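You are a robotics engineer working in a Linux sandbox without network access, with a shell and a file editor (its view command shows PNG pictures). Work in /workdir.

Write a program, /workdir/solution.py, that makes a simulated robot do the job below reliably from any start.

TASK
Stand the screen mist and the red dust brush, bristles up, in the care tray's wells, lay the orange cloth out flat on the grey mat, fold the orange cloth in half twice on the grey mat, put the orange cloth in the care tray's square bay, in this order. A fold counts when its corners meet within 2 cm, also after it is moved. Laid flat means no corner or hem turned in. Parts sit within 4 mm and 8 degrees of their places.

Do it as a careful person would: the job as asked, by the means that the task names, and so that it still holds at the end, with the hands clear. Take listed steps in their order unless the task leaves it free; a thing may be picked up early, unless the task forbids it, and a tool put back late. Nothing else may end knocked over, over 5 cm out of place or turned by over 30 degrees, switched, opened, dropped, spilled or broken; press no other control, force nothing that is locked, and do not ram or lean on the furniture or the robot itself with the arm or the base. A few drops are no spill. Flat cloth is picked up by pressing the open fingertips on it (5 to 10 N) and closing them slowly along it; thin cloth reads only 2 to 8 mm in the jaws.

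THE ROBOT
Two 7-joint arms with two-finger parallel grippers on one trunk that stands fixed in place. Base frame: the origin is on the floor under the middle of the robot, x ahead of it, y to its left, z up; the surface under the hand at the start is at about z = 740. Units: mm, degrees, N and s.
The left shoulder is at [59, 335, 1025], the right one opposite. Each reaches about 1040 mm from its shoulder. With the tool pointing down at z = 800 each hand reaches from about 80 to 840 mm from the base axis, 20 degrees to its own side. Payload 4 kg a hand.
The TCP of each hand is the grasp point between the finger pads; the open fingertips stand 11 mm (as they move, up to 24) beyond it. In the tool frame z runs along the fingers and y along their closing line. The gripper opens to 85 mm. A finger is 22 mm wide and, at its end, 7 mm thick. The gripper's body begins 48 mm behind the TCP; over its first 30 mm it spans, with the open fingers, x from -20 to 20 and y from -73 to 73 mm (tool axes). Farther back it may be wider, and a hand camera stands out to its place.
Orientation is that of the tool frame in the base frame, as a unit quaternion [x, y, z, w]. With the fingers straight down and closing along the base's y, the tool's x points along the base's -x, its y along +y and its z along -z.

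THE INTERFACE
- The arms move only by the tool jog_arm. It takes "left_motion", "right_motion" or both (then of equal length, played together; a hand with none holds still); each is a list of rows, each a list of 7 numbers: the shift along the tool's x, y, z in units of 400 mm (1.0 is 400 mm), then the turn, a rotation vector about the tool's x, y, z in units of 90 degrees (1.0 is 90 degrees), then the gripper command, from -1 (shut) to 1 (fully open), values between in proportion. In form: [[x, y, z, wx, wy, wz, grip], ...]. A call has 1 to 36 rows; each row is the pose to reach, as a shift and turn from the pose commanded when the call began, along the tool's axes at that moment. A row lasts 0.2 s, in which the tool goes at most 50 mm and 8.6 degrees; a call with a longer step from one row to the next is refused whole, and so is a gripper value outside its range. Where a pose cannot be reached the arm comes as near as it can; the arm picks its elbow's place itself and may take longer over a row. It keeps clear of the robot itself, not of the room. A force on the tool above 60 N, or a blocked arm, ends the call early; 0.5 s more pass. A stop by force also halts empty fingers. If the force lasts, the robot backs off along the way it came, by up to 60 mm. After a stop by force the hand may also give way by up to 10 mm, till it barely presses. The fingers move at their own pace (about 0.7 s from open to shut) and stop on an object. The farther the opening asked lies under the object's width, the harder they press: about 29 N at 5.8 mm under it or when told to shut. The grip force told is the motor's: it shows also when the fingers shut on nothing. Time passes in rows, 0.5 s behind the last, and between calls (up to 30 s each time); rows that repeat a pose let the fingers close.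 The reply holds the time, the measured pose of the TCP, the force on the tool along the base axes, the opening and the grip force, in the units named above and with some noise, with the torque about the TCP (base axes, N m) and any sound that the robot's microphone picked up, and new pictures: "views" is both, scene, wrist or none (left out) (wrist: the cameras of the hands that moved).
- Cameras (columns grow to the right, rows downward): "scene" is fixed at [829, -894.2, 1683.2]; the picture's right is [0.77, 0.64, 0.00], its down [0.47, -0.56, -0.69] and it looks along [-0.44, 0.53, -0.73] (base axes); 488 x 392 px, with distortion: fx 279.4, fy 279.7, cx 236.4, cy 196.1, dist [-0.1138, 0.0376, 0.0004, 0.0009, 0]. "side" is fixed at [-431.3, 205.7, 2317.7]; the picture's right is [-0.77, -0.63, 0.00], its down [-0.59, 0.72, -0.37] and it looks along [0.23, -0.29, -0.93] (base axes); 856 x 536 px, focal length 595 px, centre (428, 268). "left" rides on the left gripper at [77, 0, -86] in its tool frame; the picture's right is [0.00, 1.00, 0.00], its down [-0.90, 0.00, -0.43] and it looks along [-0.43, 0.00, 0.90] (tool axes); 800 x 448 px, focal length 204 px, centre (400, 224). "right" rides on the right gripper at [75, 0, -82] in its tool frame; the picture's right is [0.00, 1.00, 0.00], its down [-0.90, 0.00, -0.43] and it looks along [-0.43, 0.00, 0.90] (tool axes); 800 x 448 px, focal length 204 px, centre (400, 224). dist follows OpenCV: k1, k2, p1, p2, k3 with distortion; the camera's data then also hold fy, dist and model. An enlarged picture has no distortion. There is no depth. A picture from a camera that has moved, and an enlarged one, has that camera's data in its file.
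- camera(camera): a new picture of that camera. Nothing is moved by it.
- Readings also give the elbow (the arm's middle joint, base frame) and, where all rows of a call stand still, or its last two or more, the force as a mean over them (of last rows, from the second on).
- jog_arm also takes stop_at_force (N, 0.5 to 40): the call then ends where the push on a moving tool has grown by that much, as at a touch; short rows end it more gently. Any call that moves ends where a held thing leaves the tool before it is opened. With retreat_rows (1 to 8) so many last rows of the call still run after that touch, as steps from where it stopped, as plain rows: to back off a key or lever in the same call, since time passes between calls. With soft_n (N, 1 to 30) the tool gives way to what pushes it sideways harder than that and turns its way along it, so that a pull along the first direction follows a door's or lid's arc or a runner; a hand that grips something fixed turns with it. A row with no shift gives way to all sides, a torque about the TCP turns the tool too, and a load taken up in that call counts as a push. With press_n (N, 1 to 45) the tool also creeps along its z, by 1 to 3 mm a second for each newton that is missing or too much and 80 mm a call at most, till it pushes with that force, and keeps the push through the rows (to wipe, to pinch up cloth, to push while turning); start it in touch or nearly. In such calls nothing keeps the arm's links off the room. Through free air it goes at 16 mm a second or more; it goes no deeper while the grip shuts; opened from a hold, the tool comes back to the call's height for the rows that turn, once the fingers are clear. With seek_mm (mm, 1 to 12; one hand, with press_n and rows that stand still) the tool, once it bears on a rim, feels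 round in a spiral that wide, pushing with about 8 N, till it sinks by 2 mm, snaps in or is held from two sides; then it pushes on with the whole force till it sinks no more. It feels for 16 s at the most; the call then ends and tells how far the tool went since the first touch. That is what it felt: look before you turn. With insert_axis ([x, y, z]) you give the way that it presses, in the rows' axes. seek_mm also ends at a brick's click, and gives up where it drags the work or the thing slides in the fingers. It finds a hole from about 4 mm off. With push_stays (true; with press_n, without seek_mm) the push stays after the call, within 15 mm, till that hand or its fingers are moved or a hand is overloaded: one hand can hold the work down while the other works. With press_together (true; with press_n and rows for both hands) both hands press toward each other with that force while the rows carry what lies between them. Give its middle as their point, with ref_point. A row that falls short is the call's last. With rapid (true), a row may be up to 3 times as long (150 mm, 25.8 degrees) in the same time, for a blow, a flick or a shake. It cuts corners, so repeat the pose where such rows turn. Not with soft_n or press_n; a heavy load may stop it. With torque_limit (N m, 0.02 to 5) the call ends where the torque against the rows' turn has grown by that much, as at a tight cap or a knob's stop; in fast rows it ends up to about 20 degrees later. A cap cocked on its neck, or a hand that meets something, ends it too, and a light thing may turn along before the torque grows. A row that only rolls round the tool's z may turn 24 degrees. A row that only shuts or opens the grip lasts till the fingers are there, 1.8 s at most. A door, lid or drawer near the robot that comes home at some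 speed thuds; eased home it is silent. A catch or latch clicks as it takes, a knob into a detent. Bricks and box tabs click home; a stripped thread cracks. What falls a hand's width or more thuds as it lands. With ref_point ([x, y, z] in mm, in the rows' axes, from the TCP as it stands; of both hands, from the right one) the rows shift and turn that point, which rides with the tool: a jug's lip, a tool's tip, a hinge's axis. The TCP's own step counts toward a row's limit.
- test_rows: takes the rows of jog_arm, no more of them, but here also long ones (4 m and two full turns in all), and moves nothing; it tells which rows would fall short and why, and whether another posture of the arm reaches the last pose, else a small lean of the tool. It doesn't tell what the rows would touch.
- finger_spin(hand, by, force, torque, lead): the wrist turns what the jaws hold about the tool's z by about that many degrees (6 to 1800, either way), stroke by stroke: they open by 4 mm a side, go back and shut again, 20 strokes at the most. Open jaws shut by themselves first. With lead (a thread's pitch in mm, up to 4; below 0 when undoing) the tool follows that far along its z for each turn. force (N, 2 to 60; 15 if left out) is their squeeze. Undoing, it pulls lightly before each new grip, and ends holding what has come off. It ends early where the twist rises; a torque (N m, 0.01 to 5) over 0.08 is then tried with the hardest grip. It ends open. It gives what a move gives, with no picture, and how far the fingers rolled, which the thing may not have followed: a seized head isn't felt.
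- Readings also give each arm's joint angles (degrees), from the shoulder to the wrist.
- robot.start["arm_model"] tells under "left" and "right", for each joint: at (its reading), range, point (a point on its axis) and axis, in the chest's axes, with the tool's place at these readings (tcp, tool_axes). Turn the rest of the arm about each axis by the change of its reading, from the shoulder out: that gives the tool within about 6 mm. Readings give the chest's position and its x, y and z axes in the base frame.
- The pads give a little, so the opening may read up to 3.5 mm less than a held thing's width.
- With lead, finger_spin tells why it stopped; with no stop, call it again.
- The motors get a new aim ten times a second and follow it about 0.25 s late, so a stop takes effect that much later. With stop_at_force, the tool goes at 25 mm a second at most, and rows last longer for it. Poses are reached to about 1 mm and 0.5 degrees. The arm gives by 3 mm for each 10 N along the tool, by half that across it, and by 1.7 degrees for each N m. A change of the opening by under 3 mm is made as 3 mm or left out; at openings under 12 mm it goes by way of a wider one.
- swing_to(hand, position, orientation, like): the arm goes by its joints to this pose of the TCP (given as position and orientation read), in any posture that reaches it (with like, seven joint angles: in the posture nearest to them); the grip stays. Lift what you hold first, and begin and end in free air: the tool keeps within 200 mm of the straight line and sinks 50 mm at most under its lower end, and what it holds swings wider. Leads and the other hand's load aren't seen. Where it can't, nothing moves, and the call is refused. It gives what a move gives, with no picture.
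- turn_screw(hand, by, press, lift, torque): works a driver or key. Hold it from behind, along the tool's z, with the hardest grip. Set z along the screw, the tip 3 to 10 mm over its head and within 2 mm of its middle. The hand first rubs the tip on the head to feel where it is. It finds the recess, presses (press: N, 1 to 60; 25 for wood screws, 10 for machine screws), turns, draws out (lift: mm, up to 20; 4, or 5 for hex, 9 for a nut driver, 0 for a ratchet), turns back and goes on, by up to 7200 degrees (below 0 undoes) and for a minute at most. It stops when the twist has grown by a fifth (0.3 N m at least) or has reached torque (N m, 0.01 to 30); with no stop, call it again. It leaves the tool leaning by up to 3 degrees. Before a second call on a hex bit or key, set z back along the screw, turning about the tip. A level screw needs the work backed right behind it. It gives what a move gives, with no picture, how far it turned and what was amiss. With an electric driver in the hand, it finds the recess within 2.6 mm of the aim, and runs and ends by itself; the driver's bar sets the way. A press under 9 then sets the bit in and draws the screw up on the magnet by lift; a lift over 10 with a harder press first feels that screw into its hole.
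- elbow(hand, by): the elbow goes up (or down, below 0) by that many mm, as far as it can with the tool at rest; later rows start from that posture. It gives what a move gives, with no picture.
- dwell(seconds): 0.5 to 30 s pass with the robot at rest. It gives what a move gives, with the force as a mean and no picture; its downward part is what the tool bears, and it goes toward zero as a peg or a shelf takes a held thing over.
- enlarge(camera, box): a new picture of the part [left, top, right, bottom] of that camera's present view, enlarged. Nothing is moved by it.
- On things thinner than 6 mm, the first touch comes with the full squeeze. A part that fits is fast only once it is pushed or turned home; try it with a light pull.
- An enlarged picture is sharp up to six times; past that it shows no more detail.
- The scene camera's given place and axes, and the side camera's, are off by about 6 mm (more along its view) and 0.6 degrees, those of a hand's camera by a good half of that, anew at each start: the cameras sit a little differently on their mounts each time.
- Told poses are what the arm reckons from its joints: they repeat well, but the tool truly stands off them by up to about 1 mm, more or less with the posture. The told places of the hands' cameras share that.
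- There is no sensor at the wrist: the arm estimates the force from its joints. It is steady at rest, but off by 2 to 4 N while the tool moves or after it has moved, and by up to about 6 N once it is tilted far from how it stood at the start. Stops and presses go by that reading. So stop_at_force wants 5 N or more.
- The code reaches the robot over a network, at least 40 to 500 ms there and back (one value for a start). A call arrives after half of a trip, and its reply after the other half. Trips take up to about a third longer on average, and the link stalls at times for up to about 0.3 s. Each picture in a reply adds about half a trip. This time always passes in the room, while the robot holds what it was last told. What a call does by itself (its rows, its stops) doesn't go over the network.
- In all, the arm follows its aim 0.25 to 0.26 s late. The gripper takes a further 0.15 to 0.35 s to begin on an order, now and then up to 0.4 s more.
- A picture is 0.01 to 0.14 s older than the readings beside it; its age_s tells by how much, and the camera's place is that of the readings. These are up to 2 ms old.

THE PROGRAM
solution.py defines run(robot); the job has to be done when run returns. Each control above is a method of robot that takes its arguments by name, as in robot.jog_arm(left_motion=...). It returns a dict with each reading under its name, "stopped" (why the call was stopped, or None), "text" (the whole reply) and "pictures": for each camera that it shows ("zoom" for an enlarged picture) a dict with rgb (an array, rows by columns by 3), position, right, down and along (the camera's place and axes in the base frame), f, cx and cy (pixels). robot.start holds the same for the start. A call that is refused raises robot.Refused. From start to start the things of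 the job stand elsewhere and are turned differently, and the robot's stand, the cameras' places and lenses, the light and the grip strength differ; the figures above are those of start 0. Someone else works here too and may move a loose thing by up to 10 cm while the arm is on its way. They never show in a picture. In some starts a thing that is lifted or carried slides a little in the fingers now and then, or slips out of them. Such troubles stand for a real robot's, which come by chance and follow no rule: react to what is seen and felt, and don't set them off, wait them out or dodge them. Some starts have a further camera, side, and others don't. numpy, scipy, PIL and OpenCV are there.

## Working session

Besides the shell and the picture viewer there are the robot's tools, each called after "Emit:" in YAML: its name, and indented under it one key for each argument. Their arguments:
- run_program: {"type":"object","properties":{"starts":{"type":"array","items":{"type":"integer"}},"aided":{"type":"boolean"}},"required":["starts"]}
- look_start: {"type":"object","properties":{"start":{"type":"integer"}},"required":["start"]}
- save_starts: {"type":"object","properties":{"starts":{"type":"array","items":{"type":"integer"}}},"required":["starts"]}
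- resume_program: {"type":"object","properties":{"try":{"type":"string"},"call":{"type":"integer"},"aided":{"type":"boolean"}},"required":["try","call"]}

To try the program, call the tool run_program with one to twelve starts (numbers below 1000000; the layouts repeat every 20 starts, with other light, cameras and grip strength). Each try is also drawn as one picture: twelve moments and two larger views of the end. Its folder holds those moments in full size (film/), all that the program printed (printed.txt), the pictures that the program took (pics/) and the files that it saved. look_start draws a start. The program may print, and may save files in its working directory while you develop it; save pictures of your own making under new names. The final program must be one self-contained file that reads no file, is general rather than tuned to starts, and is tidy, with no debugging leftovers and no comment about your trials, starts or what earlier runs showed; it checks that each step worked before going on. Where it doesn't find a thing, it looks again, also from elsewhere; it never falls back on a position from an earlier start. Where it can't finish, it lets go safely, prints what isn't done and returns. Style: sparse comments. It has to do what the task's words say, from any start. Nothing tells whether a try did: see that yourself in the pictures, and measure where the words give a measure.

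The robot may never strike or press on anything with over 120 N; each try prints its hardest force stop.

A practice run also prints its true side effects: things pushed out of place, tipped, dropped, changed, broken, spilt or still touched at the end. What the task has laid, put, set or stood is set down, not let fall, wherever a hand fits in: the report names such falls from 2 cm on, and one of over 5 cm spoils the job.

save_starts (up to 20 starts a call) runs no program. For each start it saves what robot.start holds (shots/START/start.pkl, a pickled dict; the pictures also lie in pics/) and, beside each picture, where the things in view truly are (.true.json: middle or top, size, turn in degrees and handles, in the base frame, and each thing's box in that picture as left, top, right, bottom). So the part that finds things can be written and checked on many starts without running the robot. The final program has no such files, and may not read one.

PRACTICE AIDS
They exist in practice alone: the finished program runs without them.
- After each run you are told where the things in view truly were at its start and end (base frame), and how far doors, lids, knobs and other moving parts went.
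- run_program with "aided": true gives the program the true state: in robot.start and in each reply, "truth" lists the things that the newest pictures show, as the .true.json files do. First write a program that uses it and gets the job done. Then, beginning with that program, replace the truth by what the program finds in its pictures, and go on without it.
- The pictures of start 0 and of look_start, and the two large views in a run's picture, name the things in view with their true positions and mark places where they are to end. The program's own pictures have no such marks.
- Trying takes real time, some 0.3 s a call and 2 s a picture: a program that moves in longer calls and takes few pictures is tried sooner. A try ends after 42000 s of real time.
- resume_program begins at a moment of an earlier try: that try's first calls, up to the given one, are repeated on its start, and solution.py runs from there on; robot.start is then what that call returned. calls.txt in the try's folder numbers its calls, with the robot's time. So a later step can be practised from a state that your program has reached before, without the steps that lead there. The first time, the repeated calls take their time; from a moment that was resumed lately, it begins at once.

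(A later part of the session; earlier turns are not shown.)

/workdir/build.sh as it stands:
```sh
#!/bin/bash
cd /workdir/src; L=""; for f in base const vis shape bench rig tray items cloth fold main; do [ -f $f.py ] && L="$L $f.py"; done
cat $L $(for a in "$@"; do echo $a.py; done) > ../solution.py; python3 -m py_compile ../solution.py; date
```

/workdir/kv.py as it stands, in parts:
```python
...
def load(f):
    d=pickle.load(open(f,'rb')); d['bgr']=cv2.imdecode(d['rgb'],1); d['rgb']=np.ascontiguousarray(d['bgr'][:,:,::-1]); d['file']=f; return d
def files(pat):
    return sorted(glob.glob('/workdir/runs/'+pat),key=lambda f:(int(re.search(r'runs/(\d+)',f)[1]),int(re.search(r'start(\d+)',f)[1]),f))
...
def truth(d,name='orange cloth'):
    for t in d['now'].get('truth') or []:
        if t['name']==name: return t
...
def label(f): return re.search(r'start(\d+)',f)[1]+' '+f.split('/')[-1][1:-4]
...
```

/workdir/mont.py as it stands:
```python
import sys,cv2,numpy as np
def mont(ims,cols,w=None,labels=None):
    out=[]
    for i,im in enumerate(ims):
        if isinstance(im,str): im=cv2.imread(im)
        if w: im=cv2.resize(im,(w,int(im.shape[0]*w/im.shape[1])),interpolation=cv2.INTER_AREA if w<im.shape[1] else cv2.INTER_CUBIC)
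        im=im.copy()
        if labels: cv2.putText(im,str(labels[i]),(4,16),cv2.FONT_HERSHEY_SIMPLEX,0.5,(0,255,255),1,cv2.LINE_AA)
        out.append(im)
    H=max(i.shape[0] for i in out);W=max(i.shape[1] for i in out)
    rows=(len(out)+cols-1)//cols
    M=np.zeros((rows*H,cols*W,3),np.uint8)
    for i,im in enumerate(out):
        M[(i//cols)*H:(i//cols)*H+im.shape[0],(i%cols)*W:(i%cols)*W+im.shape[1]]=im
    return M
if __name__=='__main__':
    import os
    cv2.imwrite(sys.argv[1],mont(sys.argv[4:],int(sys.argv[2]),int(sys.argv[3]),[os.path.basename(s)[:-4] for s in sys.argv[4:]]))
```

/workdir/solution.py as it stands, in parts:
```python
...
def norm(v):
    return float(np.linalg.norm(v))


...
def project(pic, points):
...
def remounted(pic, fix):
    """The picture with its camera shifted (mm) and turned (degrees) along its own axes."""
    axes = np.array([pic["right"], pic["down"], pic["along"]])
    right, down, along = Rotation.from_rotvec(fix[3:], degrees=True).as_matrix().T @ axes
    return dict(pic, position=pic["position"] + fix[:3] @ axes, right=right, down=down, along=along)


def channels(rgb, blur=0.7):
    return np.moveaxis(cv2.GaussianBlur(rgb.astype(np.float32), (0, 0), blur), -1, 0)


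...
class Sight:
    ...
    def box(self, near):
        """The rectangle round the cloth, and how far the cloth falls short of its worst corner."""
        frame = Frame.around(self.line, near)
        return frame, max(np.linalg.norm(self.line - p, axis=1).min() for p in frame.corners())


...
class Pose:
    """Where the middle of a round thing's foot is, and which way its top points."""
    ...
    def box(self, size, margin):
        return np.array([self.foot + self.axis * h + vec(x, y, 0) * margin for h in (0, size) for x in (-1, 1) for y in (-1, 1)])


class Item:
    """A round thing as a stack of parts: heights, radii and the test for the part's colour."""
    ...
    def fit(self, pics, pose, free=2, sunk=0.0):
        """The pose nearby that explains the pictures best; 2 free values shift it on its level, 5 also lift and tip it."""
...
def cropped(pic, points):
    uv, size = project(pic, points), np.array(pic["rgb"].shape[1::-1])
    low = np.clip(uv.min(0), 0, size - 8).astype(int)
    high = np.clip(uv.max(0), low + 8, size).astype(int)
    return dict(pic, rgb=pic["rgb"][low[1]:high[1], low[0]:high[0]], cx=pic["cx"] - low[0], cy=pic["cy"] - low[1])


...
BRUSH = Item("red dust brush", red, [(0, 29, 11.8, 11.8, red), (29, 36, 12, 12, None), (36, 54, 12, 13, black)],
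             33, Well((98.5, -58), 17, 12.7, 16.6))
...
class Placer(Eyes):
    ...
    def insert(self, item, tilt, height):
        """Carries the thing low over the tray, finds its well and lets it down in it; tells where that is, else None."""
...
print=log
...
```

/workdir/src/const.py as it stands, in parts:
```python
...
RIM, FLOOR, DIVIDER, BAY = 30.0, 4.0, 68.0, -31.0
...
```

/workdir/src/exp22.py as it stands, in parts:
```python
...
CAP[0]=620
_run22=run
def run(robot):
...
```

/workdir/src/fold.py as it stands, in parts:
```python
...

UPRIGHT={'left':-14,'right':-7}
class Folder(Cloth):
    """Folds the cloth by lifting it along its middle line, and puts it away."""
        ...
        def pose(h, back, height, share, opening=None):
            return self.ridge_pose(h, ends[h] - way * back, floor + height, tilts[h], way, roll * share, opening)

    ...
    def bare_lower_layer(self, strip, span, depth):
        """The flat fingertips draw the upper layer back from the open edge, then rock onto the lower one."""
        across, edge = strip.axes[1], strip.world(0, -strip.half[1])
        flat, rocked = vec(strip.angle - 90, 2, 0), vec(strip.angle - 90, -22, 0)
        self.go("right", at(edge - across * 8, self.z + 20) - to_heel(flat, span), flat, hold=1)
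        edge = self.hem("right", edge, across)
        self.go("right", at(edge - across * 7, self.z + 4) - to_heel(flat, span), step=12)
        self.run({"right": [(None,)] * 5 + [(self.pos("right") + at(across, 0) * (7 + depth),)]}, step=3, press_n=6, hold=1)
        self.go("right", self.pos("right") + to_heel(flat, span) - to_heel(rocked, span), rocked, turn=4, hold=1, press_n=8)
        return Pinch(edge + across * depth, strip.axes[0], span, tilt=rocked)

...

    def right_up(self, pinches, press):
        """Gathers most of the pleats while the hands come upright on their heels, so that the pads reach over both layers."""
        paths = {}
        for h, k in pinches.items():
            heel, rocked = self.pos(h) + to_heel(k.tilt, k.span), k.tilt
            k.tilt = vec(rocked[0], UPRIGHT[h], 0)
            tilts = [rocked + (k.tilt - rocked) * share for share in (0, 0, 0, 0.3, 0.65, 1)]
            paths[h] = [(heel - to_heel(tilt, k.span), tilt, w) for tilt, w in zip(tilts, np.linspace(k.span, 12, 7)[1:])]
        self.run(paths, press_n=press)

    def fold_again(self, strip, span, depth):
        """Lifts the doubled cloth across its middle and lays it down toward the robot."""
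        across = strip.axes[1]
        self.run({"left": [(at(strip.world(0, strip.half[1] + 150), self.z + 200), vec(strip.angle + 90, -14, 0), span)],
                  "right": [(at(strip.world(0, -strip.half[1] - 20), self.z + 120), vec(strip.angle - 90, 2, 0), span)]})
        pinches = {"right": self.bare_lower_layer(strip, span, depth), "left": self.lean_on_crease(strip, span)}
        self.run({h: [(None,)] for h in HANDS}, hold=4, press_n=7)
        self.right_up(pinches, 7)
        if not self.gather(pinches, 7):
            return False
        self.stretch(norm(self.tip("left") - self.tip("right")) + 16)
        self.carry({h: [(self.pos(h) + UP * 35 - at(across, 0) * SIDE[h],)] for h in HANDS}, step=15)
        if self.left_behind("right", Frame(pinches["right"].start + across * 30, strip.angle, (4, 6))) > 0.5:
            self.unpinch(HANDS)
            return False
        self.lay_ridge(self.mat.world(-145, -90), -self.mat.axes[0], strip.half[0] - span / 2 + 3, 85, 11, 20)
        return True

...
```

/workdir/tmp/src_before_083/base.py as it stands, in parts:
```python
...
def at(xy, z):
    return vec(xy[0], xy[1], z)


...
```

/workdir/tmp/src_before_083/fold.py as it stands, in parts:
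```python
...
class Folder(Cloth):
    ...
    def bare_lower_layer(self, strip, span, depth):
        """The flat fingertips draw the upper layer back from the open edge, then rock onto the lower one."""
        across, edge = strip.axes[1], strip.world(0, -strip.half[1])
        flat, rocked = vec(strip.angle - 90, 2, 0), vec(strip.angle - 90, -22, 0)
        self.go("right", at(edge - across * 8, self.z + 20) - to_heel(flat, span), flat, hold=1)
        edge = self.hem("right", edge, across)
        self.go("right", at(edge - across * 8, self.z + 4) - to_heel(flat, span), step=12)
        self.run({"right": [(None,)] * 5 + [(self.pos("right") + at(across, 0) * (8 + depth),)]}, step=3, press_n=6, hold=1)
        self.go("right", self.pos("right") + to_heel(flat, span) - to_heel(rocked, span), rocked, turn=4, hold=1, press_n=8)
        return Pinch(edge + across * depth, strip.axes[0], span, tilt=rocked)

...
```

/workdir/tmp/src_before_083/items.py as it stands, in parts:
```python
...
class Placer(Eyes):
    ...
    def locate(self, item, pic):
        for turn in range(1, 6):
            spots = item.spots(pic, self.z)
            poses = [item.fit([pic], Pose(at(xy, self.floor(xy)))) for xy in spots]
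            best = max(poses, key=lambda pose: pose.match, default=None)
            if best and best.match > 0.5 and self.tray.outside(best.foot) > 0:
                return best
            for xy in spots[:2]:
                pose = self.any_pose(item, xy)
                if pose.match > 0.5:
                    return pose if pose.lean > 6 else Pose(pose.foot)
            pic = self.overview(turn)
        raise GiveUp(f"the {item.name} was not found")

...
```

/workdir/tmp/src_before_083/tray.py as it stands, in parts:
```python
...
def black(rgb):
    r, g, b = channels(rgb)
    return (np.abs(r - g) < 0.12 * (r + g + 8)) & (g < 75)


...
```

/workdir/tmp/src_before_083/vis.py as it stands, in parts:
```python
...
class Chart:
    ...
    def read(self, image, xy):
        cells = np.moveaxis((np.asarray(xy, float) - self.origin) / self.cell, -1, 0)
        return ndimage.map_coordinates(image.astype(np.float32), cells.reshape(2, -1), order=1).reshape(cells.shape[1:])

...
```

```bash
cd /workdir && cat src/tray.py src/shape.py src/rig.py
```

```text
def teal(rgb):
    r, g, b = channels(rgb)
    return (b - r > 0.19 * (r + g + b + 8)) & (g > 0.8 * b)


def red(rgb):
    r, g, b = channels(rgb)
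    return (r - g > 0.12 * (r + g + 8)) & (g - b < 0.5 * (r - g))


def black(rgb):
    r, g, b = channels(rgb)
    return (np.abs(r - g) < 0.12 * (r + g + 8)) & (g < 75)


def brightness(rgb):
    return np.log(channels(rgb).mean(0) + 5)


def circle(count):
    return toward(np.arange(count) * 360 / count).T


def minimise(cost, start, steps):
    start = np.asarray(start, float)
    simplex = start + np.vstack([np.zeros(len(start)), np.diag(steps)])
    return optimize.minimize(cost, start, method="Nelder-Mead",
                             options=dict(initial_simplex=simplex, xatol=0.1, fatol=np.inf, maxfev=90 * len(start))).x


def find_tray(pic, around, z):
    """The tray, by the thin bright lines of its rim and divider; its first axis points to the wells."""
    chart = Chart(around, vec(330, 330), z + RIM, 2.0)
    light = chart.draw(pic, brightness(pic["rgb"]))
    ridges = cv2.GaussianBlur(np.minimum(cv2.morphologyEx(light, cv2.MORPH_TOPHAT, disc(4)) / 0.3, 1), (0, 0), 0.8)
    (length, width), steps = TRAY_HALF - 2, np.linspace(-1, 1, 120)
    lines = np.vstack([np.c_[steps * length, steps * 0 + v] for v in (-width, width)]
                      + [np.c_[steps * 0 + u, steps * width] for u in (-length, DIVIDER, length)])
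    best = (-np.inf, None)
    for angle in range(-180, 180, 2):
        cells = np.round(Frame((0, 0), angle).world(lines) / chart.cell).astype(int) + 85
        pattern = np.zeros((171, 171), np.float32)
        pattern[tuple(cells.T)] = 1
        fit = cv2.filter2D(ridges, -1, pattern / pattern.sum(), borderType=cv2.BORDER_CONSTANT)
        if fit.max() > best[0]:
            best = (fit.max(), np.r_[chart.xy[np.unravel_index(fit.argmax(), fit.shape)], angle])

    def cost(x):
        return -chart.read(ridges, Frame(x[:2], x[2]).world(lines)).mean()

    x = minimise(cost, best[1], [1.5, 1.5, 0.7])
    return Frame(x[:2], x[2], TRAY_HALF) if cost(x) < -0.42 else None


class Well:
    """A round well of the tray: its place there, the height of its rim and the rim's radii."""

    def __init__(self, place, height, inner, outer):
        self.place, self.height, self.inner, self.outer = vec(*place), height, inner, outer

    def find(self, pic, near, z):
        light, ring = brightness(pic["rgb"]), circle(60)
        for step, reach in ((1.0, 14), (0.2, 7)):
            middles = near + step * np.mgrid[-reach:reach + 1, -reach:reach + 1].reshape(2, -1).T
            a, b, c, d = (sample(pic, light, lift_to(middles[:, None] + ring * radius, z + self.height))
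                          for radius in (self.inner - 0.8, self.inner + 0.8, self.outer - 0.8, self.outer + 0.8))
            fit = np.nan_to_num(np.clip(b - a, -0.3, 0.3) + np.clip(c - d, -0.3, 0.3)).mean(1)
            near = middles[fit.argmax()]
        return near if fit.max() > 0.22 else None


class Pose:
    """Where the middle of a round thing's foot is, and which way its top points."""

    def __init__(self, foot, axis=UP):
        self.foot, self.axis = np.array(foot, float), unit(axis)
        self.lean = float(np.degrees(np.arccos(self.axis[2])))
        self.match = 0.0

    def box(self, size, margin):
        return np.array([self.foot + self.axis * h + vec(x, y, 0) * margin for h in (0, size) for x in (-1, 1) for y in (-1, 1)])


class Item:
    """A round thing as a stack of parts: heights, radii and the test for the part's colour."""

    def __init__(self, name, colour, parts, grip, well):
        self.name, self.colour, self.parts, self.grip, self.well = name, colour, parts, grip, well
        self.height, self.radius = parts[-1][1], parts[0][2]

    def paint(self, pic, pose, sunk=0.0):
        """The picture's pixels of each colour, with the thing at this pose."""
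        side = unit(np.cross(pose.axis, vec(0.3, 0.9, 0.3) if abs(pose.axis[1]) < 0.7 else vec(1, 0, 0)))
        ring = circle(24) @ np.array([side, np.cross(pose.axis, side)])
        level = (pic["position"] - pose.foot) @ pose.axis
        layers = {part[4]: np.zeros(pic["rgb"].shape[:2], np.uint8) for part in self.parts if part[4]}
        for low, high, r0, r1, test in sorted(self.parts, key=lambda part: -abs((part[0] + part[1]) / 2 - level)):
            if high > sunk:
                points = np.vstack([pose.foot + pose.axis * h + ring * r for h, r in ((max(low, sunk), r0), (high, r1))])
                hull = cv2.convexHull(((project(pic, points).clip(-2000, 2000) - 0.5) * 16).astype(np.int32))
                for other, layer in layers.items():
                    cv2.fillConvexPoly(layer, hull, 255 * (other is test), cv2.LINE_AA, 4)
        return layers

    def fit(self, pics, pose, free=2, sunk=0.0):
        """The pose nearby that explains the pictures best; 2 free values shift it on its level, 5 also lift and tip it."""
        pics = [cropped(pic, pose.box(self.height, self.radius + 30)) for pic in pics]
        worth = [{test: (test(pic["rgb"]) - np.float32(0.5)) * (1 if test is self.colour else 0.4)
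                  for *_, test in self.parts if test} for pic in pics]
        tips = np.linalg.svd(pose.axis[None])[2][1:]

        def moved(x):
            x = np.r_[x, 0, 0, 0][:5]
            axis = unit(pose.axis + x[3:] @ tips / 30)
            return Pose(pose.foot + x[:3] + (pose.axis - axis) * self.height / 2, axis)

        def cost(x):
            return -sum(cv2.multiply(layer, gain[test], dtype=cv2.CV_32F).sum() * (norm(pose.foot - pic["position"]) / pic["f"]) ** 2
                        for pic, gain in zip(pics, worth) for test, layer in self.paint(pic, moved(x), sunk).items())

        x = minimise(cost, minimise(cost, np.zeros(free), np.full(free, 6.0)), np.full(free, 1.5))
        best = moved(x)
        best.match = 1.0
        for pic, gain in zip(pics, worth):
            layers = self.paint(pic, best, sunk)
            drawn, seen = layers[self.colour] > 127, gain[self.colour] > 0
            found = sum(((layer > 127) & (gain[test] > 0)).sum() for test, layer in layers.items())
            best.match = min(best.match, found / max(sum((layer > 127).sum() for layer in layers.values()), 30),
                             1.3 * (drawn & seen).sum() / max(seen.sum(), drawn.sum(), 10))
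        return best

    def spots(self, pic, z):
        """Where the largest patches of the thing's colour lie over the bench."""
        chart = Chart(pic["position"], vec(420, 420), z + self.grip * 0.6, 1.5)
        bench = morph(hull_of(morph(chart.mask(pic, green), cv2.MORPH_OPEN, 4)), cv2.MORPH_DILATE, 25)
        labels, count = ndimage.label(morph(chart.mask(pic, self.colour) & bench, cv2.MORPH_CLOSE, 1))
        areas = np.bincount(labels.ravel(), minlength=count + 1)[1:] * chart.cell ** 2
        return [chart.xy[labels == i + 1].mean(0) for i in np.argsort(-areas)[:6] if 40 < areas[i] < 5000]


def cropped(pic, points):
    uv, size = project(pic, points), np.array(pic["rgb"].shape[1::-1])
    low = np.clip(uv.min(0), 0, size - 8).astype(int)
    high = np.clip(uv.max(0), low + 8, size).astype(int)
    return dict(pic, rgb=pic["rgb"][low[1]:high[1], low[0]:high[0]], cx=pic["cx"] - low[0], cy=pic["cy"] - low[1])


MIST = Item("screen mist", teal, [(0, 15, 19, 19, None), (15, 46, 19, 19, grey), (46, 59, 19, 19, teal), (59, 68, 18.5, 11, teal),
                                  (68, 91, 9.5, 9, grey)], 45, Well((98.5, 58), 29.5, 19.4, 23.8))
BRUSH = Item("red dust brush", red, [(0, 29, 11.8, 11.8, red), (29, 36, 12, 12, None), (36, 54, 12, 13, black)],
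             33, Well((98.5, -58), 17, 12.7, 16.6))


def angle_from(u, v):
    """Counterclockwise, from 0 to 360."""
    return np.degrees(np.arctan2((normal(u) * v).sum(-1), (u * v).sum(-1))) % 360


def line_through(points):
    """Middle and direction of the line through the points, from first to last, and their largest miss."""
    middle = points.mean(0)
    way = np.linalg.svd(points - middle, full_matrices=False)[2][0]
    way *= np.sign(way @ (points[-1] - points[0]))
    return middle, way, float(np.abs((points - middle) @ normal(way)).max())


def crossing(p, u, q, v):
    return p + u * ((q - p) @ normal(v)) / (u @ normal(v))


class Corner:
    """A point of the outline with its two legs; doubt stays under 1 for a corner of the cloth that lies flat and free."""

    def __init__(self, sight, index):
        legs = [line_through(sight.walk(index, way, 5, 28)) for way in (1, -1)]
        self.legs = [leg[1] for leg in legs]
        self.inward = unit(self.legs[0] + self.legs[1])
        angle = float(angle_from(*self.legs))
        self.tip = crossing(*legs[0][:2], *legs[1][:2]) if 50 < angle < 130 else sight.line[index]
        grid = np.array([(a, b) for a in range(4, 27, 2) for b in range(4, 27, 2) if a + b < 36])
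        blunt = np.linalg.norm(sight.line - self.tip, axis=1).min()
        self.doubt = norm([(angle - 90) / 12, blunt / 8, max(leg[2] for leg in legs) / 4,
                           sight.roughness(self.tip + grid @ np.array(self.legs))])
        self.cost = min(self.doubt, 3)

    def near(self, places):
        return int(any(norm(self.tip - p[:2]) < 90 for p in places))

    def leg_to(self, xy):
        """Which leg points toward xy, and by how many degrees it misses."""
        off = [abs(wrap(heading(xy[:2] - self.tip) - heading(leg))) for leg in self.legs]
        return int(np.argmin(off)), min(off)


class Sight:
    """The cloth as the pictures show it: its outline on the bench and its corners."""

    @classmethod
    def of(cls, pics, chart, hidden=()):
        """None where the pictures don't show the cloth."""
        mask = largest(morph(np.all([chart.mask(pic, orange) for pic in pics], 0), cv2.MORPH_OPEN, 1))
        return cls(pics, chart, mask, hidden) if mask.sum() * chart.cell ** 2 > 2000 else None

    def __init__(self, pics, chart, mask, hidden):
        self.chart, self.mask = chart, mask
        self.area = mask.sum() * chart.cell ** 2
        self.open = self.area / CLOTH ** 2
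        self.line = chart.outline(self.mask)
        self.shades = []
        for pic in pics:
            r, g, b = channels(chart.draw(pic), 1.3)
            hue = (r - b) / (r + b + 8)
            self.shades.append((np.log(r + g + 8), hue - np.median(hue[self.mask])))
        bend = angle_from(np.roll(self.line, -20, 0) - self.line, np.roll(self.line, 20, 0) - self.line)
        peaks = np.flatnonzero((bend == ndimage.minimum_filter1d(bend, 31, mode="wrap")) & (bend < 155))
        self.corners = [corner for corner in (Corner(self, i) for i in peaks) if not corner.near(hidden)]

    def walk(self, index, way, first, last):
        return self.line[(index + way * np.arange(first, last)) % len(self.line)]

    def roughness(self, points):
        """How unevenly the cloth is shaded at the points, in the best of the pictures."""
        seen = [[self.chart.read(image, points) for image in shade] for shade in self.shades]
        return min(norm([light.std() / 0.09, hue.std() / 0.04, hue.mean() / 0.15]) for light, hue in seen)

    def covers(self, points):
        return self.chart.read(self.mask, points) > 0.5

    def side_cost(self, p, q):
        """How unlike a side of the cloth the line from p to q is."""
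        off = (self.line - p) @ normal(unit(q - p))
        return abs(norm(q - p) - 290) / 45 + min(off.max(), -off.min()) / 25 if 170 < norm(q - p) < 335 else np.inf

    def pairs(self, spent, across, flanks=False):
        """Corners that may be neighbours, the left hand's first, with a cost for each two; with flanks also one behind the other."""
        def serve(a, b):
            return (a - b) @ across > (-60 if flanks and (self.line.mean(0) - a) @ normal(a - b) > 0 else 90)

        found = [(self.side_cost(a.tip, b.tip) + (a.cost + b.cost) / 2 + (0, 0.7, 4)[a.near(spent) + b.near(spent)], a, b)
                 for a in self.corners for b in self.corners if serve(a.tip, b.tip)]
        return sorted((item for item in found if item[0] < 9), key=lambda item: item[0])

    def tip_toward(self, way):
        return self.line[np.argmax(self.line @ way)]

    def box(self, near):
        """The rectangle round the cloth, and how far the cloth falls short of its worst corner."""
        frame = Frame.around(self.line, near)
        return frame, max(np.linalg.norm(self.line - p, axis=1).min() for p in frame.corners())


def free_hem(a, b):
    """Whether both corners lie free, a side's length apart, and face each other."""
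    return (max(a.doubt, b.doubt) < 1.4 and 235 < norm(a.tip - b.tip) < 320
            and max(a.leg_to(b.tip)[1], b.leg_to(a.tip)[1]) < 27 and a.leg_to(b.tip)[0] != b.leg_to(a.tip)[0])


class Eyes(Rig):
    """The rig with its hand cameras, calibrated on the mat."""

    def __init__(self, robot):
        super().__init__(robot)
        self.fixes = {h: np.zeros(6) for h in HANDS}
        self.z = BENCH_Z
        self.mat = self.tray = None

    def raw_picture(self, h):
        return self.call("camera", camera=h)["pictures"][h]

    def picture(self, h, points=None):
        """A picture of the hand's camera, enlarged to the points if there are any."""
        if points is None:
            return remounted(self.raw_picture(h), self.fixes[h])
        first = self.robot.start["pictures"][h]
        carry = self.rot(h) * Rotation.from_quat(self.robot.start[h + "_orientation"]).inv()
        camera = dict(first, **{k: carry.apply(np.array(first[k])) for k in ("right", "down", "along")})
        camera["position"] = self.pos(h) + carry.apply(first["position"] - self.robot.start[h + "_position"])
        uv, size = project(camera, points), np.array(first["rgb"].shape[1::-1])
        low = np.clip(uv.min(0), 0, size - 40)
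        box = np.r_[low, np.clip(uv.max(0), low + 40, size)].astype(int).tolist()
        return remounted(self.call("enlarge", camera=h, box=box)["pictures"]["zoom"], self.fixes[h])

    def rest_pose(self, h):
        return vec(470, 260 * SIDE[h], 1070), (0, 12)

    def lean_to_reach(self, h, p, tilt, spare=18.0):
        """The tilt, leaned away from the shoulder just enough to reach p without folding the wrist too far."""
        arm = self.arms[h]
        away = toward(heading(p - arm.shoulder))
        for extra in np.arange(0, 75, 2.0):
            turn = Rotation.from_rotvec(at((away[1], -away[0]), 0) * extra, degrees=True) * turn_of(tilt)
            fingers = turn.apply([0, 0, 1])
            wrist = p - fingers * arm.hand_length - arm.shoulder
            rise = np.degrees(np.arcsin(wrist[2] / norm(wrist)))
            bend = np.degrees(np.arccos(min(1.0, norm(wrist) / arm.length))) * 1.15
            lean = np.degrees(np.arctan2(fingers[:2] @ away, -fingers[2]))
            if arm.length - norm(wrist) > spare and rise - bend - lean < 15:
                break
        leaned = tilt_of(turn)
        leaned[0] = tilt[0] + wrap(leaned[0] - tilt[0])
        return leaned

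    def reachable(self, h, p, yaw, pitch=0.0, spare=18.0):
        return self.lean_to_reach(h, p, (yaw, pitch, 0), spare)

    def level_tilt(self, h, places, yaw, height=50):
        """Both fingertips level, and the hand pitched as far as it needs to reach the places; None if it can't."""
        for pitch in np.arange(0, 41, 2.0):
            if all(self.arms[h].slack(at(p, self.z + height) - to_tip((yaw, pitch)), (yaw, pitch)) > 9 for p in places):
                return vec(yaw, pitch, 0)
        return None

    def rise(self, hands, height=120):
        paths = {}
        for h in hands:
            p = at(self.pos(h), max(self.pos(h)[2], self.z + height))
            paths[h] = [(p, self.lean_to_reach(h, p, self.tilt(h)))]
        self.run(paths)

    def unwind(self, h):
        """Swings an arm whose wrist has flipped over back to its working posture; tells whether it had to."""
        joints = self.now[h + "_joint angles"]
        flipped = joints[5] < 0 or abs(joints[4]) > 100
        if flipped:
            self.rise([h], 250)
            self.swing(h, *self.rest_pose(h))
        return flipped

    def survey(self):
        """Brings both arms to their working posture, finds the mat and calibrates the cameras on it."""
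        for h in HANDS:
            p, tilt = self.rest_pose(h)
            if not self.swing(h, p, tilt):
                self.go(h, p, self.tilt(h))
                self.swing(h, p + vec(40, 60 * SIDE[h], 40), tilt)
        views = []
        for shift in (vec(0, 0, 0), vec(130, 0, 30), vec(30, 200, 60), vec(30, -200, 60)):
            self.run({h: [(self.rest_pose(h)[0] + shift, (0, 12), 85)] for h in HANDS})
            views += [(h, self.raw_picture(h)) for h in HANDS]
            self.mat = find_mat([pic for _, pic in views], self.z)
            if self.mat:
                break
        else:
            raise GiveUp("the grey mat was not found")
        for back, out, height, yaw, pitch in ((40, 200, 210, -70, 5), (90, 190, 190, 0, 35), (90, 150, 240, 60, 0)):
            paths = {}
            for h in HANDS:
                p = at(self.mat.world(-back, out * SIDE[h]), self.z + height)
                p[0] = max(p[0], 420 + 2 * pitch)
                paths[h] = [(p, self.reachable(h, p, yaw * SIDE[h], pitch))]
            self.run(paths, hold=1)
            views += [(h, self.raw_picture(h)) for h in HANDS]
        self.mat, self.z, self.fixes = fit_mounts(views, self.mat, self.z)
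```

```bash
cd /workdir && cp -r src tmp/src_before_085 && python3 - <<'E'
import re
p='src/fold.py'; s=open(p).read()
s=s.replace("UPRIGHT={'left':-14,'right':-7}\n","")
a=s.index("    def right_up("); b=s.index("    def fold_again(")
s=s[:a]+s[b:]
s=s.replace("        self.right_up(pinches, 7)\n","")
s=s.replace("at(edge - across * 7, self.z + 4)","at(edge - across * 8, self.z + 4)").replace("at(across, 0) * (7 + depth)","at(across, 0) * (8 + depth)")
open(p,'w').write(s)
p='src/exp22.py'; s=open(p).read()
s=s[:s.index("_run22=run")]
open(p,'w').write(s)
E
cat src/exp22.py; ls runs/084_start134 | head -60; grep -n "LOCATED\|spots\|DONE" runs/084_start134/log.txt | head -30; python3 kv.py 3 600 "084_start134/k03[6-9]*" "084_start134/k04[0-2]*"
```

```text
_siw=Placer.stand_in_well
def _siw2(self,item,others):
    WHAT[0]=item.name; r=_siw(self,item,others); log(item.name.split()[-1].upper(),'DONE'); WHAT[0]='orange cloth'; return r
Placer.stand_in_well=_siw2
_show(Job,'work',lambda g,r:'ALL DONE %d'%g.now['time_s'])
CAP[0]=620
calls.txt
film
film.png
k004_survey_l.pkl
k005_survey_r.pkl
k007_survey_l.pkl
k008_survey_r.pkl
k010_survey_l.pkl
k011_survey_r.pkl
k013_survey_l.pkl
k014_survey_r.pkl
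k018_overview_l.pkl
k020_close_up_l.pkl
k023_pick_l.pkl
k027_insert_l.pkl
k034_close_up_l.pkl
k037_overview_l.pkl
k039_close_up_l.pkl
k041_close_up_l.pkl
k044_overview_l.pkl
k046_close_up_l.pkl
k048_close_up_l.pkl
k050_close_up_l.pkl
k052_close_up_l.pkl
k055_overview_l.pkl
k057_close_up_l.pkl
k059_close_up_l.pkl
k062_overview_l.pkl
k064_close_up_l.pkl
k066_close_up_l.pkl
k069_overview_l.pkl
k071_close_up_l.pkl
k073_close_up_l.pkl
k078_overview_l.pkl
k080_close_up_l.pkl
k082_close_up_l.pkl
k085_overview_l.pkl
k087_close_up_l.pkl
k089_close_up_l.pkl
k091_close_up_l.pkl
k093_close_up_l.pkl
k096_overview_l.pkl
k098_close_up_l.pkl
k100_close_up_l.pkl
k103_overview_l.pkl
k105_close_up_l.pkl
k107_close_up_l.pkl
k110_overview_l.pkl
k112_close_up_l.pkl
k115_overview_l.pkl
k117_close_up_l.pkl
k119_close_up_l.pkl
k122_overview_l.pkl
k124_close_up_l.pkl
k126_close_up_l.pkl
k128_close_up_l.pkl
k130_close_up_l.pkl
k133_overview_l.pkl
k135_close_up_l.pkl
k137_close_up_l.pkl
21:LOCATED [551.4 350.6 739.9] 0 0.77
40:MIST DONE
81:LOCATED [ 659.9 -248.8  848.2] 117 0.63
121:LOCATED [558.  265.9 739.9] 0 0.53
```

View /workdir/tmp/a.png

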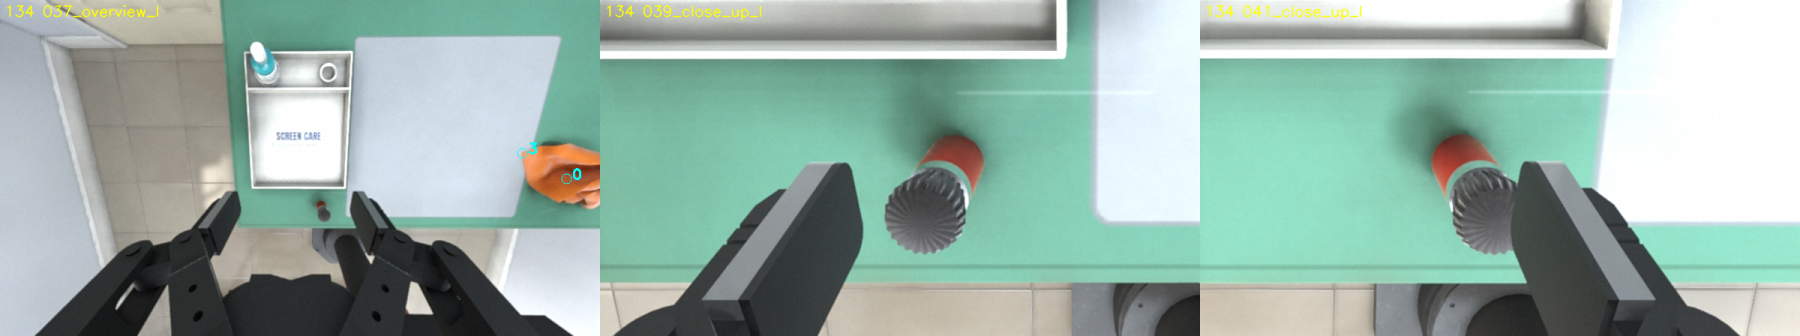

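```bash
cd /workdir && cat kv.py | head -40; cat src/blog.py | head -90; cat src/dev.py
```

```text
import pickle,glob,cv2,numpy as np,re,sys
from mont import mont
def load(f):
    d=pickle.load(open(f,'rb')); d['bgr']=cv2.imdecode(d['rgb'],1); d['rgb']=np.ascontiguousarray(d['bgr'][:,:,::-1]); d['file']=f; return d
def files(pat):
    return sorted(glob.glob('/workdir/runs/'+pat),key=lambda f:(int(re.search(r'runs/(\d+)',f)[1]),int(re.search(r'start(\d+)',f)[1]),f))
def proj(pic,P):
    d=np.asarray(P,float)-pic['position']
    return np.stack([pic['cx']+pic['f']*(d@pic['right'])/(d@pic['along']),pic['cy']+pic['f']*(d@pic['down'])/(d@pic['along'])],-1)
def truth(d,name='orange cloth'):
    for t in d['now'].get('truth') or []:
        if t['name']==name: return t
def marked(d):
    im=d['bgr'].copy(); t=truth(d)
    if t:
        for i,(u,v) in enumerate(proj(d,t['own_corners'])):
            if abs(u)<5000 and abs(v)<5000:
                cv2.circle(im,(int(u),int(v)),7,(255,255,0),1); cv2.putText(im,str(i),(int(u)+8,int(v)),0,0.6,(255,255,0),2)
    return im
def label(f): return re.search(r'start(\d+)',f)[1]+' '+f.split('/')[-1][1:-4]
if __name__=='__main__':
    fs=[]
    for p in sys.argv[3:]: fs+=files(p)
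    if len(sys.argv)>4: fs=sorted(fs,key=lambda f:(int(re.search(r'runs/(\d+)',f)[1]),int(re.search(r'start(\d+)',f)[1]),f))
    cv2.imwrite('/workdir/tmp/a.png',mont([marked(load(f)) for f in fs],int(sys.argv[1]),int(sys.argv[2]),[label(f) for f in fs]))

def _wrap(cls,name,before=None):
    f=getattr(cls,name)
    def wrapped(self,*a,**k):
        if before: before(self,*a,**k)
        r=f(self,*a,**k); log('>>',name,r if isinstance(r,(bool,type(None))) else round(r,2) if isinstance(r,float) else '')
        return r
    setattr(cls,name,wrapped)
def _pb(self,pinches,**k):
    for h,p in pinches.items(): log('   PINCH',h,'start',ints(p.start),'out',int(heading(p.out)),'span',p.span,'share',p.share,'tilt',ints(p.tilt))
_wrap(Hands,'pinch',_pb)
for n in('lay_flat','turn_over','open_up','lay_away','trail','smooth','stretch'): _wrap(Cloth,n)
for n in('fold_once','fold_again','stow','left_behind'): _wrap(Folder,n)
_wrap(Hands,'recover'); _wrap(Folder,'fetch'); _wrap(Cloth,'spread')
_look=Hands.look
CAP=[1e9]
def _lk(self):
    if self.now["time_s"]>CAP[0]: raise GiveUp('cap')
    s=_look(self); t=thing(self); sq,gap=s.box(self.mat.angle)
    log('OPEN %d/%d'%(100*s.open,100*t['lies_open'] if t else 0),'box',ints(self.mat.local(sq.middle)),int(sq.angle),np.round(sq.half,1).tolist(),'gap %.1f fill %.3f'%(gap,s.area/4/sq.half.prod()))
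    return s
Hands.look=_lk
def corners_now(g):
    t=thing(g); return np.array(t['own_corners']) if t else np.zeros((4,3))
def spread4(g):
    c=corners_now(g); return int(max(norm(a-b) for a in c for b in c))
def pairs2(g):
    c=corners_now(g); return min(([int(norm(c[a]-c[b])),int(norm(c[d]-c[e]))] for a,b,d,e in((0,1,2,3),(0,3,1,2))),key=max)
def top(g,bay):
    p=at(bay.middle-vec(60,0),g.z+260); g.go('left',p,g.reachable('left',p,0),85)
    g.picture('left',lift_to(Frame(bay.middle,0,(120,120)).corners(),g.z))
def WATCH(g): pass
def ticket():
    try:
        n=int(open('/workdir/tmp/counter').read()); open('/workdir/tmp/counter','w').write(str(n+1)); return n
    except Exception as e:
        log('NOCOUNTER',e); return 0
def close(g,h,p,r=45):
    g.picture(h,lift_to(Frame(p,0,(r,r)).corners(),g.z))
_see=Placer.see_tray
def _st(self):
    if self.now['time_s']>CAP[0]: raise GiveUp('cap')
    r=_see(self); log('TRAY',self.tray.middle.round(1),round(self.tray.angle,1)); return r
Placer.see_tray=_st
def tips(g,h,r=42):
    p=g.tip(h); c=Frame(p[:2],0,(r,r*0.8)).corners()
    g.picture(h,np.vstack([lift_to(c,g.z),lift_to(c,p[2]+10)]))

_folded=Folder.folded
def _fd(self,length,width,slack):
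    r=_folded(self,length,width,slack); fr,gap=LAST[0].box(self.mat.angle)
    log('CHECK',bool(r),(2*fr.half-(length,width)).round(1),round(gap,1),'pairs',pairs2(self),'spread',spread4(self),(corners_now(self)-corners_now(self).mean(0)).round().astype(int).tolist() if length<200 else ''); return r
Folder.folded=_fd
LAST=[None]
_of=Sight.of.__func__
def _of2(cls,*a,**k):
    LAST[0]=_of(cls,*a,**k); return LAST[0]
Sight.of=classmethod(_of2)
_inbay=Folder.in_bay
def _ib(self,bay):
    r=_inbay(self,bay)
    if LAST[0]:
        fr,gap=LAST[0].box(bay.angle)
        log('BAY',r,(2*fr.half-CLOTH/2).round(1),round(gap,1),ints(fr.middle-bay.middle),round(fr.angle),'out %.1f'%bay.outside(LAST[0].line).max(),'spread',spread4(self),ints(corners_now(self)-at(bay.middle,744)))
    return r
Folder.in_bay=_ib
def _show(cls,name,fmt):
    f=getattr(cls,name)
    def wrapped(self,*a,**k):
        r=f(self,*a,**k); log(fmt(self,r,*a,**k)); return r
    setattr(cls,name,wrapped)
_show(Placer,'locate',lambda g,r,*a:f'LOCATED {r.foot.round(1)} {r.lean:.0f} {r.match:.2f}')
_show(Placer,'lower',lambda g,r,*a:f'SHORT {r:.1f}')
_show(Placer,'seated',lambda g,r,*a:f'SEATED {r}')
_show(Cloth,'lay_flat',lambda g,r,way,span:f'WAY {way}')
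_unw=Eyes.unwind
def _unw2(g,h):
    j=g.now[h+'_joint angles']; r=_unw(g,h)
    if r: log('UNWIND',h,j,g.now[h+'_joint angles'])
    return r
Eyes.unwind=_unw2

_show(Placer,'fallen_grasp',lambda g,r,*a:f'GRASP {ints(r.p)} {ints(r.tilt)} room {r.room:.1f} girth {r.girth} stands {r.stands}')
_wrap(Placer,'roll_aside')

import time as _time, pickle as _pickle
T0=_time.time()
def log(*a):
    with open('log.txt','a') as f: f.write(' '.join(str(x) for x in a)+'\n')
print=log
def thing(g,name='orange cloth'):
    for t in g.now.get('truth') or []:
        if t['name'] == name:
            return t
def ints(v): return np.round(np.array(v,float)).astype(int).tolist()
_N=[0]; WHAT=['orange cloth']
_call=Rig.call
def _logged(self,name,**kw):
    import sys
    f=sys._getframe(1); st=[]
    while f and len(st)<8:
        st.append(f.f_code.co_name); f=f.f_back
    st=[s for s in st if s not in('run','go','picture','raw_picture','<listcomp>','<dictcomp>','<module>','_run_code','_run_module_as_main','wrapped')] or ['run']
    try:
        r=_call(self,name,**kw)
    except self.robot.Refused as e:
        log('   REFUSED',name,'/'.join(st[:2]),e); raise
    _N[0]+=1
    s=f"#{_N[0]} {r.get('time_s')}s/{_time.time()-T0:.0f} {name[:4]} {'<'.join(st[:2])}"
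    if name not in('camera','enlarge'):
        for h in HANDS:
            if h+'_motion' in kw or kw.get('hand')==h:
                s+=f" | {h[0]} {ints(self.pos(h))} {ints(self.tilt(h))} w{self.width(h)} F{ints(self.force(h))}"
                if 'press_n' in kw and h+'_ft_torque' in self.now: s+=' T%.2f r%.1f'%(self.rot(h).inv().apply(self.now[h+'_ft_torque'])[0],self.tilt(h)[2])
    t=thing(self,WHAT[0])
    if t and 'own_corners' not in t: s+=f" I{ints(t['centre'])} t{t['tilt']}"
    elif t and (name!='jog_arm' or getattr(self,'mat',None) is not None): s+=f" C{ints(t['own_corners'])} {t['lies_open']}"
    if r.get('stopped'): s+=' STOP '+r['stopped'][:70]
    for l in r.get('text','').split('\n'):
        if 'reach' in l or 'sound' in l or 'heard' in l: s+=' !! '+l[:150]
    log(s.replace(', ',','))
    for c,pic in (r.get('pictures') or {}).items():
        h=kw.get('camera',c)
        d=dict(pic); d['rgb']=cv2.imencode('.png',pic['rgb'][:,:,::-1])[1]; d['hand']=h
        d['fix']=getattr(self,'fixes',{}).get(h); d['z']=getattr(self,'z',740)
        m=getattr(self,'mat',None); d['mat']=None if m is None else (m.middle,m.angle,m.half)
        d['now']={k:v for k,v in self.now.items() if k not in('pictures','text')}
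        _pickle.dump(d,open(f"k{_N[0]:03d}_{st[0]}_{h[0]}.pkl",'wb'))
    return r
Rig.call=_logged

_LP=[[496.5, 220.5, 982.7], [423.0, 181.3, 1081.8], [492.5, 230.8, 1057.7], [421.0, 185.7, 1076.3], [485.5, 396.7, 1055.6], [537.0, 272.3, 976.4], [422.7, 181.4, 1084.9], [482.7, 249.8, 1027.5], [474.1, 265.2, 1056.4], [541.6, 315.7, 978.0], [489.2, 355.9, 1081.4], [511.3, 363.3, 1003.5], [493.0, 328.9, 1016.8], [483.8, 247.8, 1065.2], [469.6, 272.5, 1011.9], [501.0, 319.5, 1053.9], [517.4, 165.9, 1002.7], [485.1, 245.6, 1035.5], [482.4, 250.6, 1047.6], [525.1, 509.6, 1039.6]]
def start_index(robot):
    return int(np.argmin(np.linalg.norm(np.array(_LP)-np.array(robot.start['left_position']),axis=1)))
```

```bash
cd /workdir && ./build.sh >/dev/null && cat > tmp/brush.py <<'E'
import sys; sys.path.insert(0,'/workdir')
from kv import *
import solution as S
from multiprocessing import Pool
def black2(rgb):
    r,g,b=S.channels(rgb)
    return (np.abs(r-g)<0.12*(r+g+8))&(g<max(75,0.7*np.percentile(g,70)))
B2=S.Item("red dust brush", S.red, [(0, 29, 11.8, 11.8, S.red), (29, 36, 12, 12, None), (36, 54, 12, 13, black2)],33,S.BRUSH.well)
def one(f):
    d=load(f); t=truth(d,'red dust brush')
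    if not t or t['tilt']>3 or d['fix'] is None: return
    pic=S.remounted(d,d['fix']); c=np.array(t['centre'],float)
    foot=c-[0,0,27]
    uv=S.project(pic,c)
    if not(20<uv[0]<pic['rgb'].shape[1]-20 and 20<uv[1]<pic['rgb'].shape[0]-20): return
    sunk=13 if foot[2]>742.5 else 0
    if foot[2]>747: return
    foot[2]=d['z']+(4 if sunk else 0)
    out=[]
    for it in(S.BRUSH,B2):
        p=it.fit([pic],S.Pose(foot+[3,2,0]),sunk=sunk); out+=[p.match,np.linalg.norm(p.foot[:2]-c[:2])]
    cp=S.cropped(pic,S.Pose(foot).box(54,42)); r,g,b=S.channels(cp['rgb']); u,v=S.project(cp,foot+[0,0,54]).astype(int)
    top=np.median(g[max(v-4,0):v+5,max(u-4,0):u+5]) if 0<=u<g.shape[1] and 0<=v<g.shape[0] else -1
    return label(f),sunk,out,top,np.percentile(g,70)
if __name__=='__main__':
    fs=[f for n in('084','071','069') for k in('close_up','pick','overview') for f in files(f'{n}_*/k0[0-6]*_{k}_l.pkl')]
    with Pool(8) as P: R=[r for r in P.map(one,fs) if r]
    for kind in('close_up','pick','overview'):
        for s in(0,13):
            X=[r for r in R if kind in r[0] and r[1]==s]
            if not X: continue
            A=np.array([r[2] for r in X]); print(kind,s,len(X),'match pct',np.percentile(A[:,0],[0,10,50]).round(2),np.percentile(A[:,2],[0,10,50]).round(2),'err',np.percentile(A[:,1],[50,90,100]).round(1),np.percentile(A[:,3],[50,90,100]).round(1))
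            for r in sorted(X,key=lambda r:min(r[2][0],r[2][2]))[:5]: print('    ',r[0],np.round(r[2],2),int(r[3]),int(r[4]))
    print(np.percentile([r[3]/r[4] for r in R if r[3]>0 and 'close' in r[0]],[0,10,50,90,100]))
E
python3 tmp/brush.py
```

```text
close_up 0 56 match pct [0.36 0.45 0.86] [0.47 0.86 0.91] err [1.3 2.3 3.4] [1.3 2.3 3.4]
     134 041_close_up_l [0.36 0.92 0.94 1.  ] 96 207
     134 048_close_up_l [0.36 1.28 0.91 1.39] 90 193
     134 020_close_up_l [0.41 0.93 0.89 0.98] 85 189
     134 064_close_up_l [0.42 1.56 0.89 1.78] 85 194
     134 039_close_up_l [0.42 1.61 0.89 1.81] 85 193
close_up 13 20 match pct [0.82 0.84 0.92] [0.95 0.95 0.96] err [1.6 2.7 3.4] [1.5 2.9 3.4]
     122 053_close_up_l [0.82 1.11 0.95 1.22] 49 195
     130 053_close_up_l [0.83 2.25 0.96 2.28] 53 201
     102 053_close_up_l [0.84 0.97 0.96 1.  ] 50 194
     116 054_close_up_l [0.85 2.28 0.96 2.28] 52 198
     113 054_close_up_l [0.86 3.36 0.95 3.37] 48 190
pick 0 46 match pct [0.28 0.58 0.91] [0.28 0.81 0.92] err [1.4 2.4 3.1] [1.4 2.4 3.1]
     112 023_pick_l [0.28 1.36 0.28 1.36] 30 83
     135 023_pick_l [0.31 1.71 0.31 1.71] 24 101
     103 023_pick_l [0.37 0.22 0.37 0.25] 43 121
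     134 023_pick_l [0.41 0.92 0.9  1.04] 112 197
     123 023_pick_l [0.41 1.21 0.42 1.07] 38 108
overview 0 55 match pct [0.33 0.49 0.7 ] [0.51 0.61 0.72] err [1.6 3.6 5.5] [1.7 3.6 5.4]
     134 062_overview_l [0.33 1.78 0.61 1.4 ] 83 171
     134 044_overview_l [0.38 0.96 0.62 1.68] 79 170
     134 037_overview_l [0.41 1.61 0.71 1.63] 74 167
     134 055_overview_l [0.43 0.63 0.69 0.52] 71 165
     134 018_overview_l [0.45 1.36 0.7  1.47] 77 170
[0.21134835 0.24192145 0.37016578 0.45511848 0.51236111]
```

```bash
cd /workdir && python3 - <<'E'
p='src/tray.py'; s=open(p).read()
s=s.replace("""def black(rgb):
    r, g, b = channels(rgb)
    return (np.abs(r - g) < 0.12 * (r + g + 8)) & (g < 75)""","""def dark(rgb):
    r, g, b = channels(rgb)
    return (np.abs(r - g) < 0.12 * (r + g + 8)) & (g < max(75, 0.7 * np.percentile(g, 70)))""").replace("12, 13, black)","12, 13, dark)")
open(p,'w').write(s)
p='src/items.py'; s=open(p).read()
s=s.replace("""                if pose.match > 0.5:
                    return pose if""","""                if pose.match > 0.5 and -8 < pose.foot[2] - self.z < RIM + item.height:
                    return pose if""")
open(p,'w').write(s)
E
grep -n "black" src/*.py | grep -v exp; python3 story.py 084 127 130 121 135 | cut -c1-900
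```

```text
121: VAR [-5, -7] STOP30 SHORT 0.7 MIST DONE STOP49 SHORT -0.2 BRUSH DONE o20/23 r51+@62 TRAIL o41/42 l51+@71 <290.05> LAY_AWAY o43/44 r51-@85 o40/41 r66+@92 <204.59> LAY_AWAY [turn_over ] [open_up ] o32/38 l51/r51+@105 <298.85> LAY_AWAY o23/25 [turn_over ] o24/27 r51+@123 TRAIL o24/28 l51+@132 <225.99> LAY_AWAY o38/42 r51+@144 <247.33> LAY_AWAY [turn_over ] [open_up ] o23/26 r51+@158 TRAIL o38/40 l51+@167 <354.13> LAY_AWAY o46/48 r51+@179 <254.32> LAY_AWAY [turn_over ] [open_up ] o63/66 l51/r51+@192 <277.01> LAY_AWAY o70/72 [turn_over ] o71/73 l51/r51-@211 o65/67 l66/r66+@219 <266.94> LAY_AWAY o70/70 [turn_over ] o71/73 l51/r51-@238 o63/65 l66/r66+@246 <263.27> WAY -1 o78/81 o83/88 o86/90 SMOOTH o87/91 o88/92 SMOOTH l51/r51+@291 <271.69> WAY 1 o91/96 o92/96 o93/98 SMOOTH
127: VAR [-14, -7] STOP30 SHORT -0.2 MIST DONE STOP49 SHORT -0.3 BRUSH DONE o27/28 r51+@62 TRAIL o29/31 l51+@71 <207.33> LAY_AWAY o55/56 r51+@83 <269.49> LAY_AWAY [turn_over ] [open_up ] o73/76 l51/r51+@96 <277.76> WAY -1 o88/90 o91/94 o90/95 SMOOTH o95/97 o94/97 SMOOTH l51/r51+@141 <281.02> WAY -1 o93/96 o96/99 o96/100 SMOOTH o96/100 o96/100 SMOOTH l51/r51+@186 <280.92> WAY -1 o91/95 o96/100 o96/100 SMOOTH o96/100 o95/100 SMOOTH l51/r51+@231 <281.61> WAY -1 o91/93 o96/100 o96/100 SMOOTH o96/100 o95/98 SMOOTH l51/r51+@276 <281.4> WAY -1 o93/97 o96/100 o95/100 SMOOTH o96/100 o95/100 SMOOTH l51/r51+@321 <283.48> WAY -1 o91/94
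130: VAR [-14, -7] STOP30 SHORT -0.3 MIST DONE STOP49 SHORT -0.2 BRUSH DONE o19/24 r51+@62 TRAIL o29/31 [open_up ] o30/33 l51/r51+@76 <294.87> LAY_AWAY o31/34 r51-@90 o32/35 r66+@97 <223.49> LAY_AWAY [turn_over ] o26/30 r51+@111 TRAIL o24/27 l51+@120 <285.78> LAY_AWAY o30/33 r51+@132 <221.73> LAY_AWAY [turn_over ] [open_up ] o62/66 l51/r51+@145 <274.94> LAY_AWAY o79/81 [turn_over ] o80/84 l51/r51+@162 <268.93> LAY_AWAY o66/68 [turn_over ] o66/70 l51/r51+@179 <279.23> WAY -1 o75/81 l51/r51+@196 <278.59> LAY_AWAY o78/81 [turn_over ] o79/83 l51/r51+@213 <280.32> WAY -1 o89/94 o95/100 o96/99 SMOOTH o97/100 o97/100 SMOOTH l51/r51+@258 <276.25> WAY -1 o94/99 o96/100 o96/100 SMOOTH o97/100 o97/100 SMOOTH l51/r51-@305 o88/94 o89/94 o92/97 SMOOTH
135: VAR [-14, -7] STOP30 SHORT 0.1 MIST DONE STOP49 SHORT -0.1 BRUSH DONE o22/25 r51+@62 TRAIL o50/51 l51+@71 <279.06> LAY_AWAY o51/52 r51+@83 <246.49> LAY_AWAY [turn_over ] [open_up ] o62/66 l51/r51+@96 <274.87> LAY_AWAY o79/80 [turn_over ] o83/86 l51/r51+@113 <286.56> LAY_AWAY o80/83 [turn_over ] o81/85 l51/r51+@130 <280.29> WAY -1 o96/100 [spread ] l46/r46+@148 [fold_once T] o48/51 CHECK True [0.6 2.2] 9.1 pairs [5, 1] spread 298 <152.01> [left_behind 0] [fold_again F] o37/40 CHECK False [-60.3   2.1] 7.7 pairs [11, 14] spread 235 o37/40 l51/r51+@186 <182.55> LAY_AWAY o33/37 r51+@198 <239.18> LAY_AWAY [turn_over ] o53/56 l51/r51+@211 <260.56> WAY -1 o84/87 o91/94 o92/96 SMOOTH o91/95 o94/97 SMOOTH l51/r51+@256 <280.64> LAY_AWAY o77/79 [turn_over ] o79/81 l51/r51+@273 <281.81> WAY -1 o95/99 o98/100 o99/100 SMOOTH [spread ] l60/r60-@309 [fold_once F] o84/88 o90/93
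```

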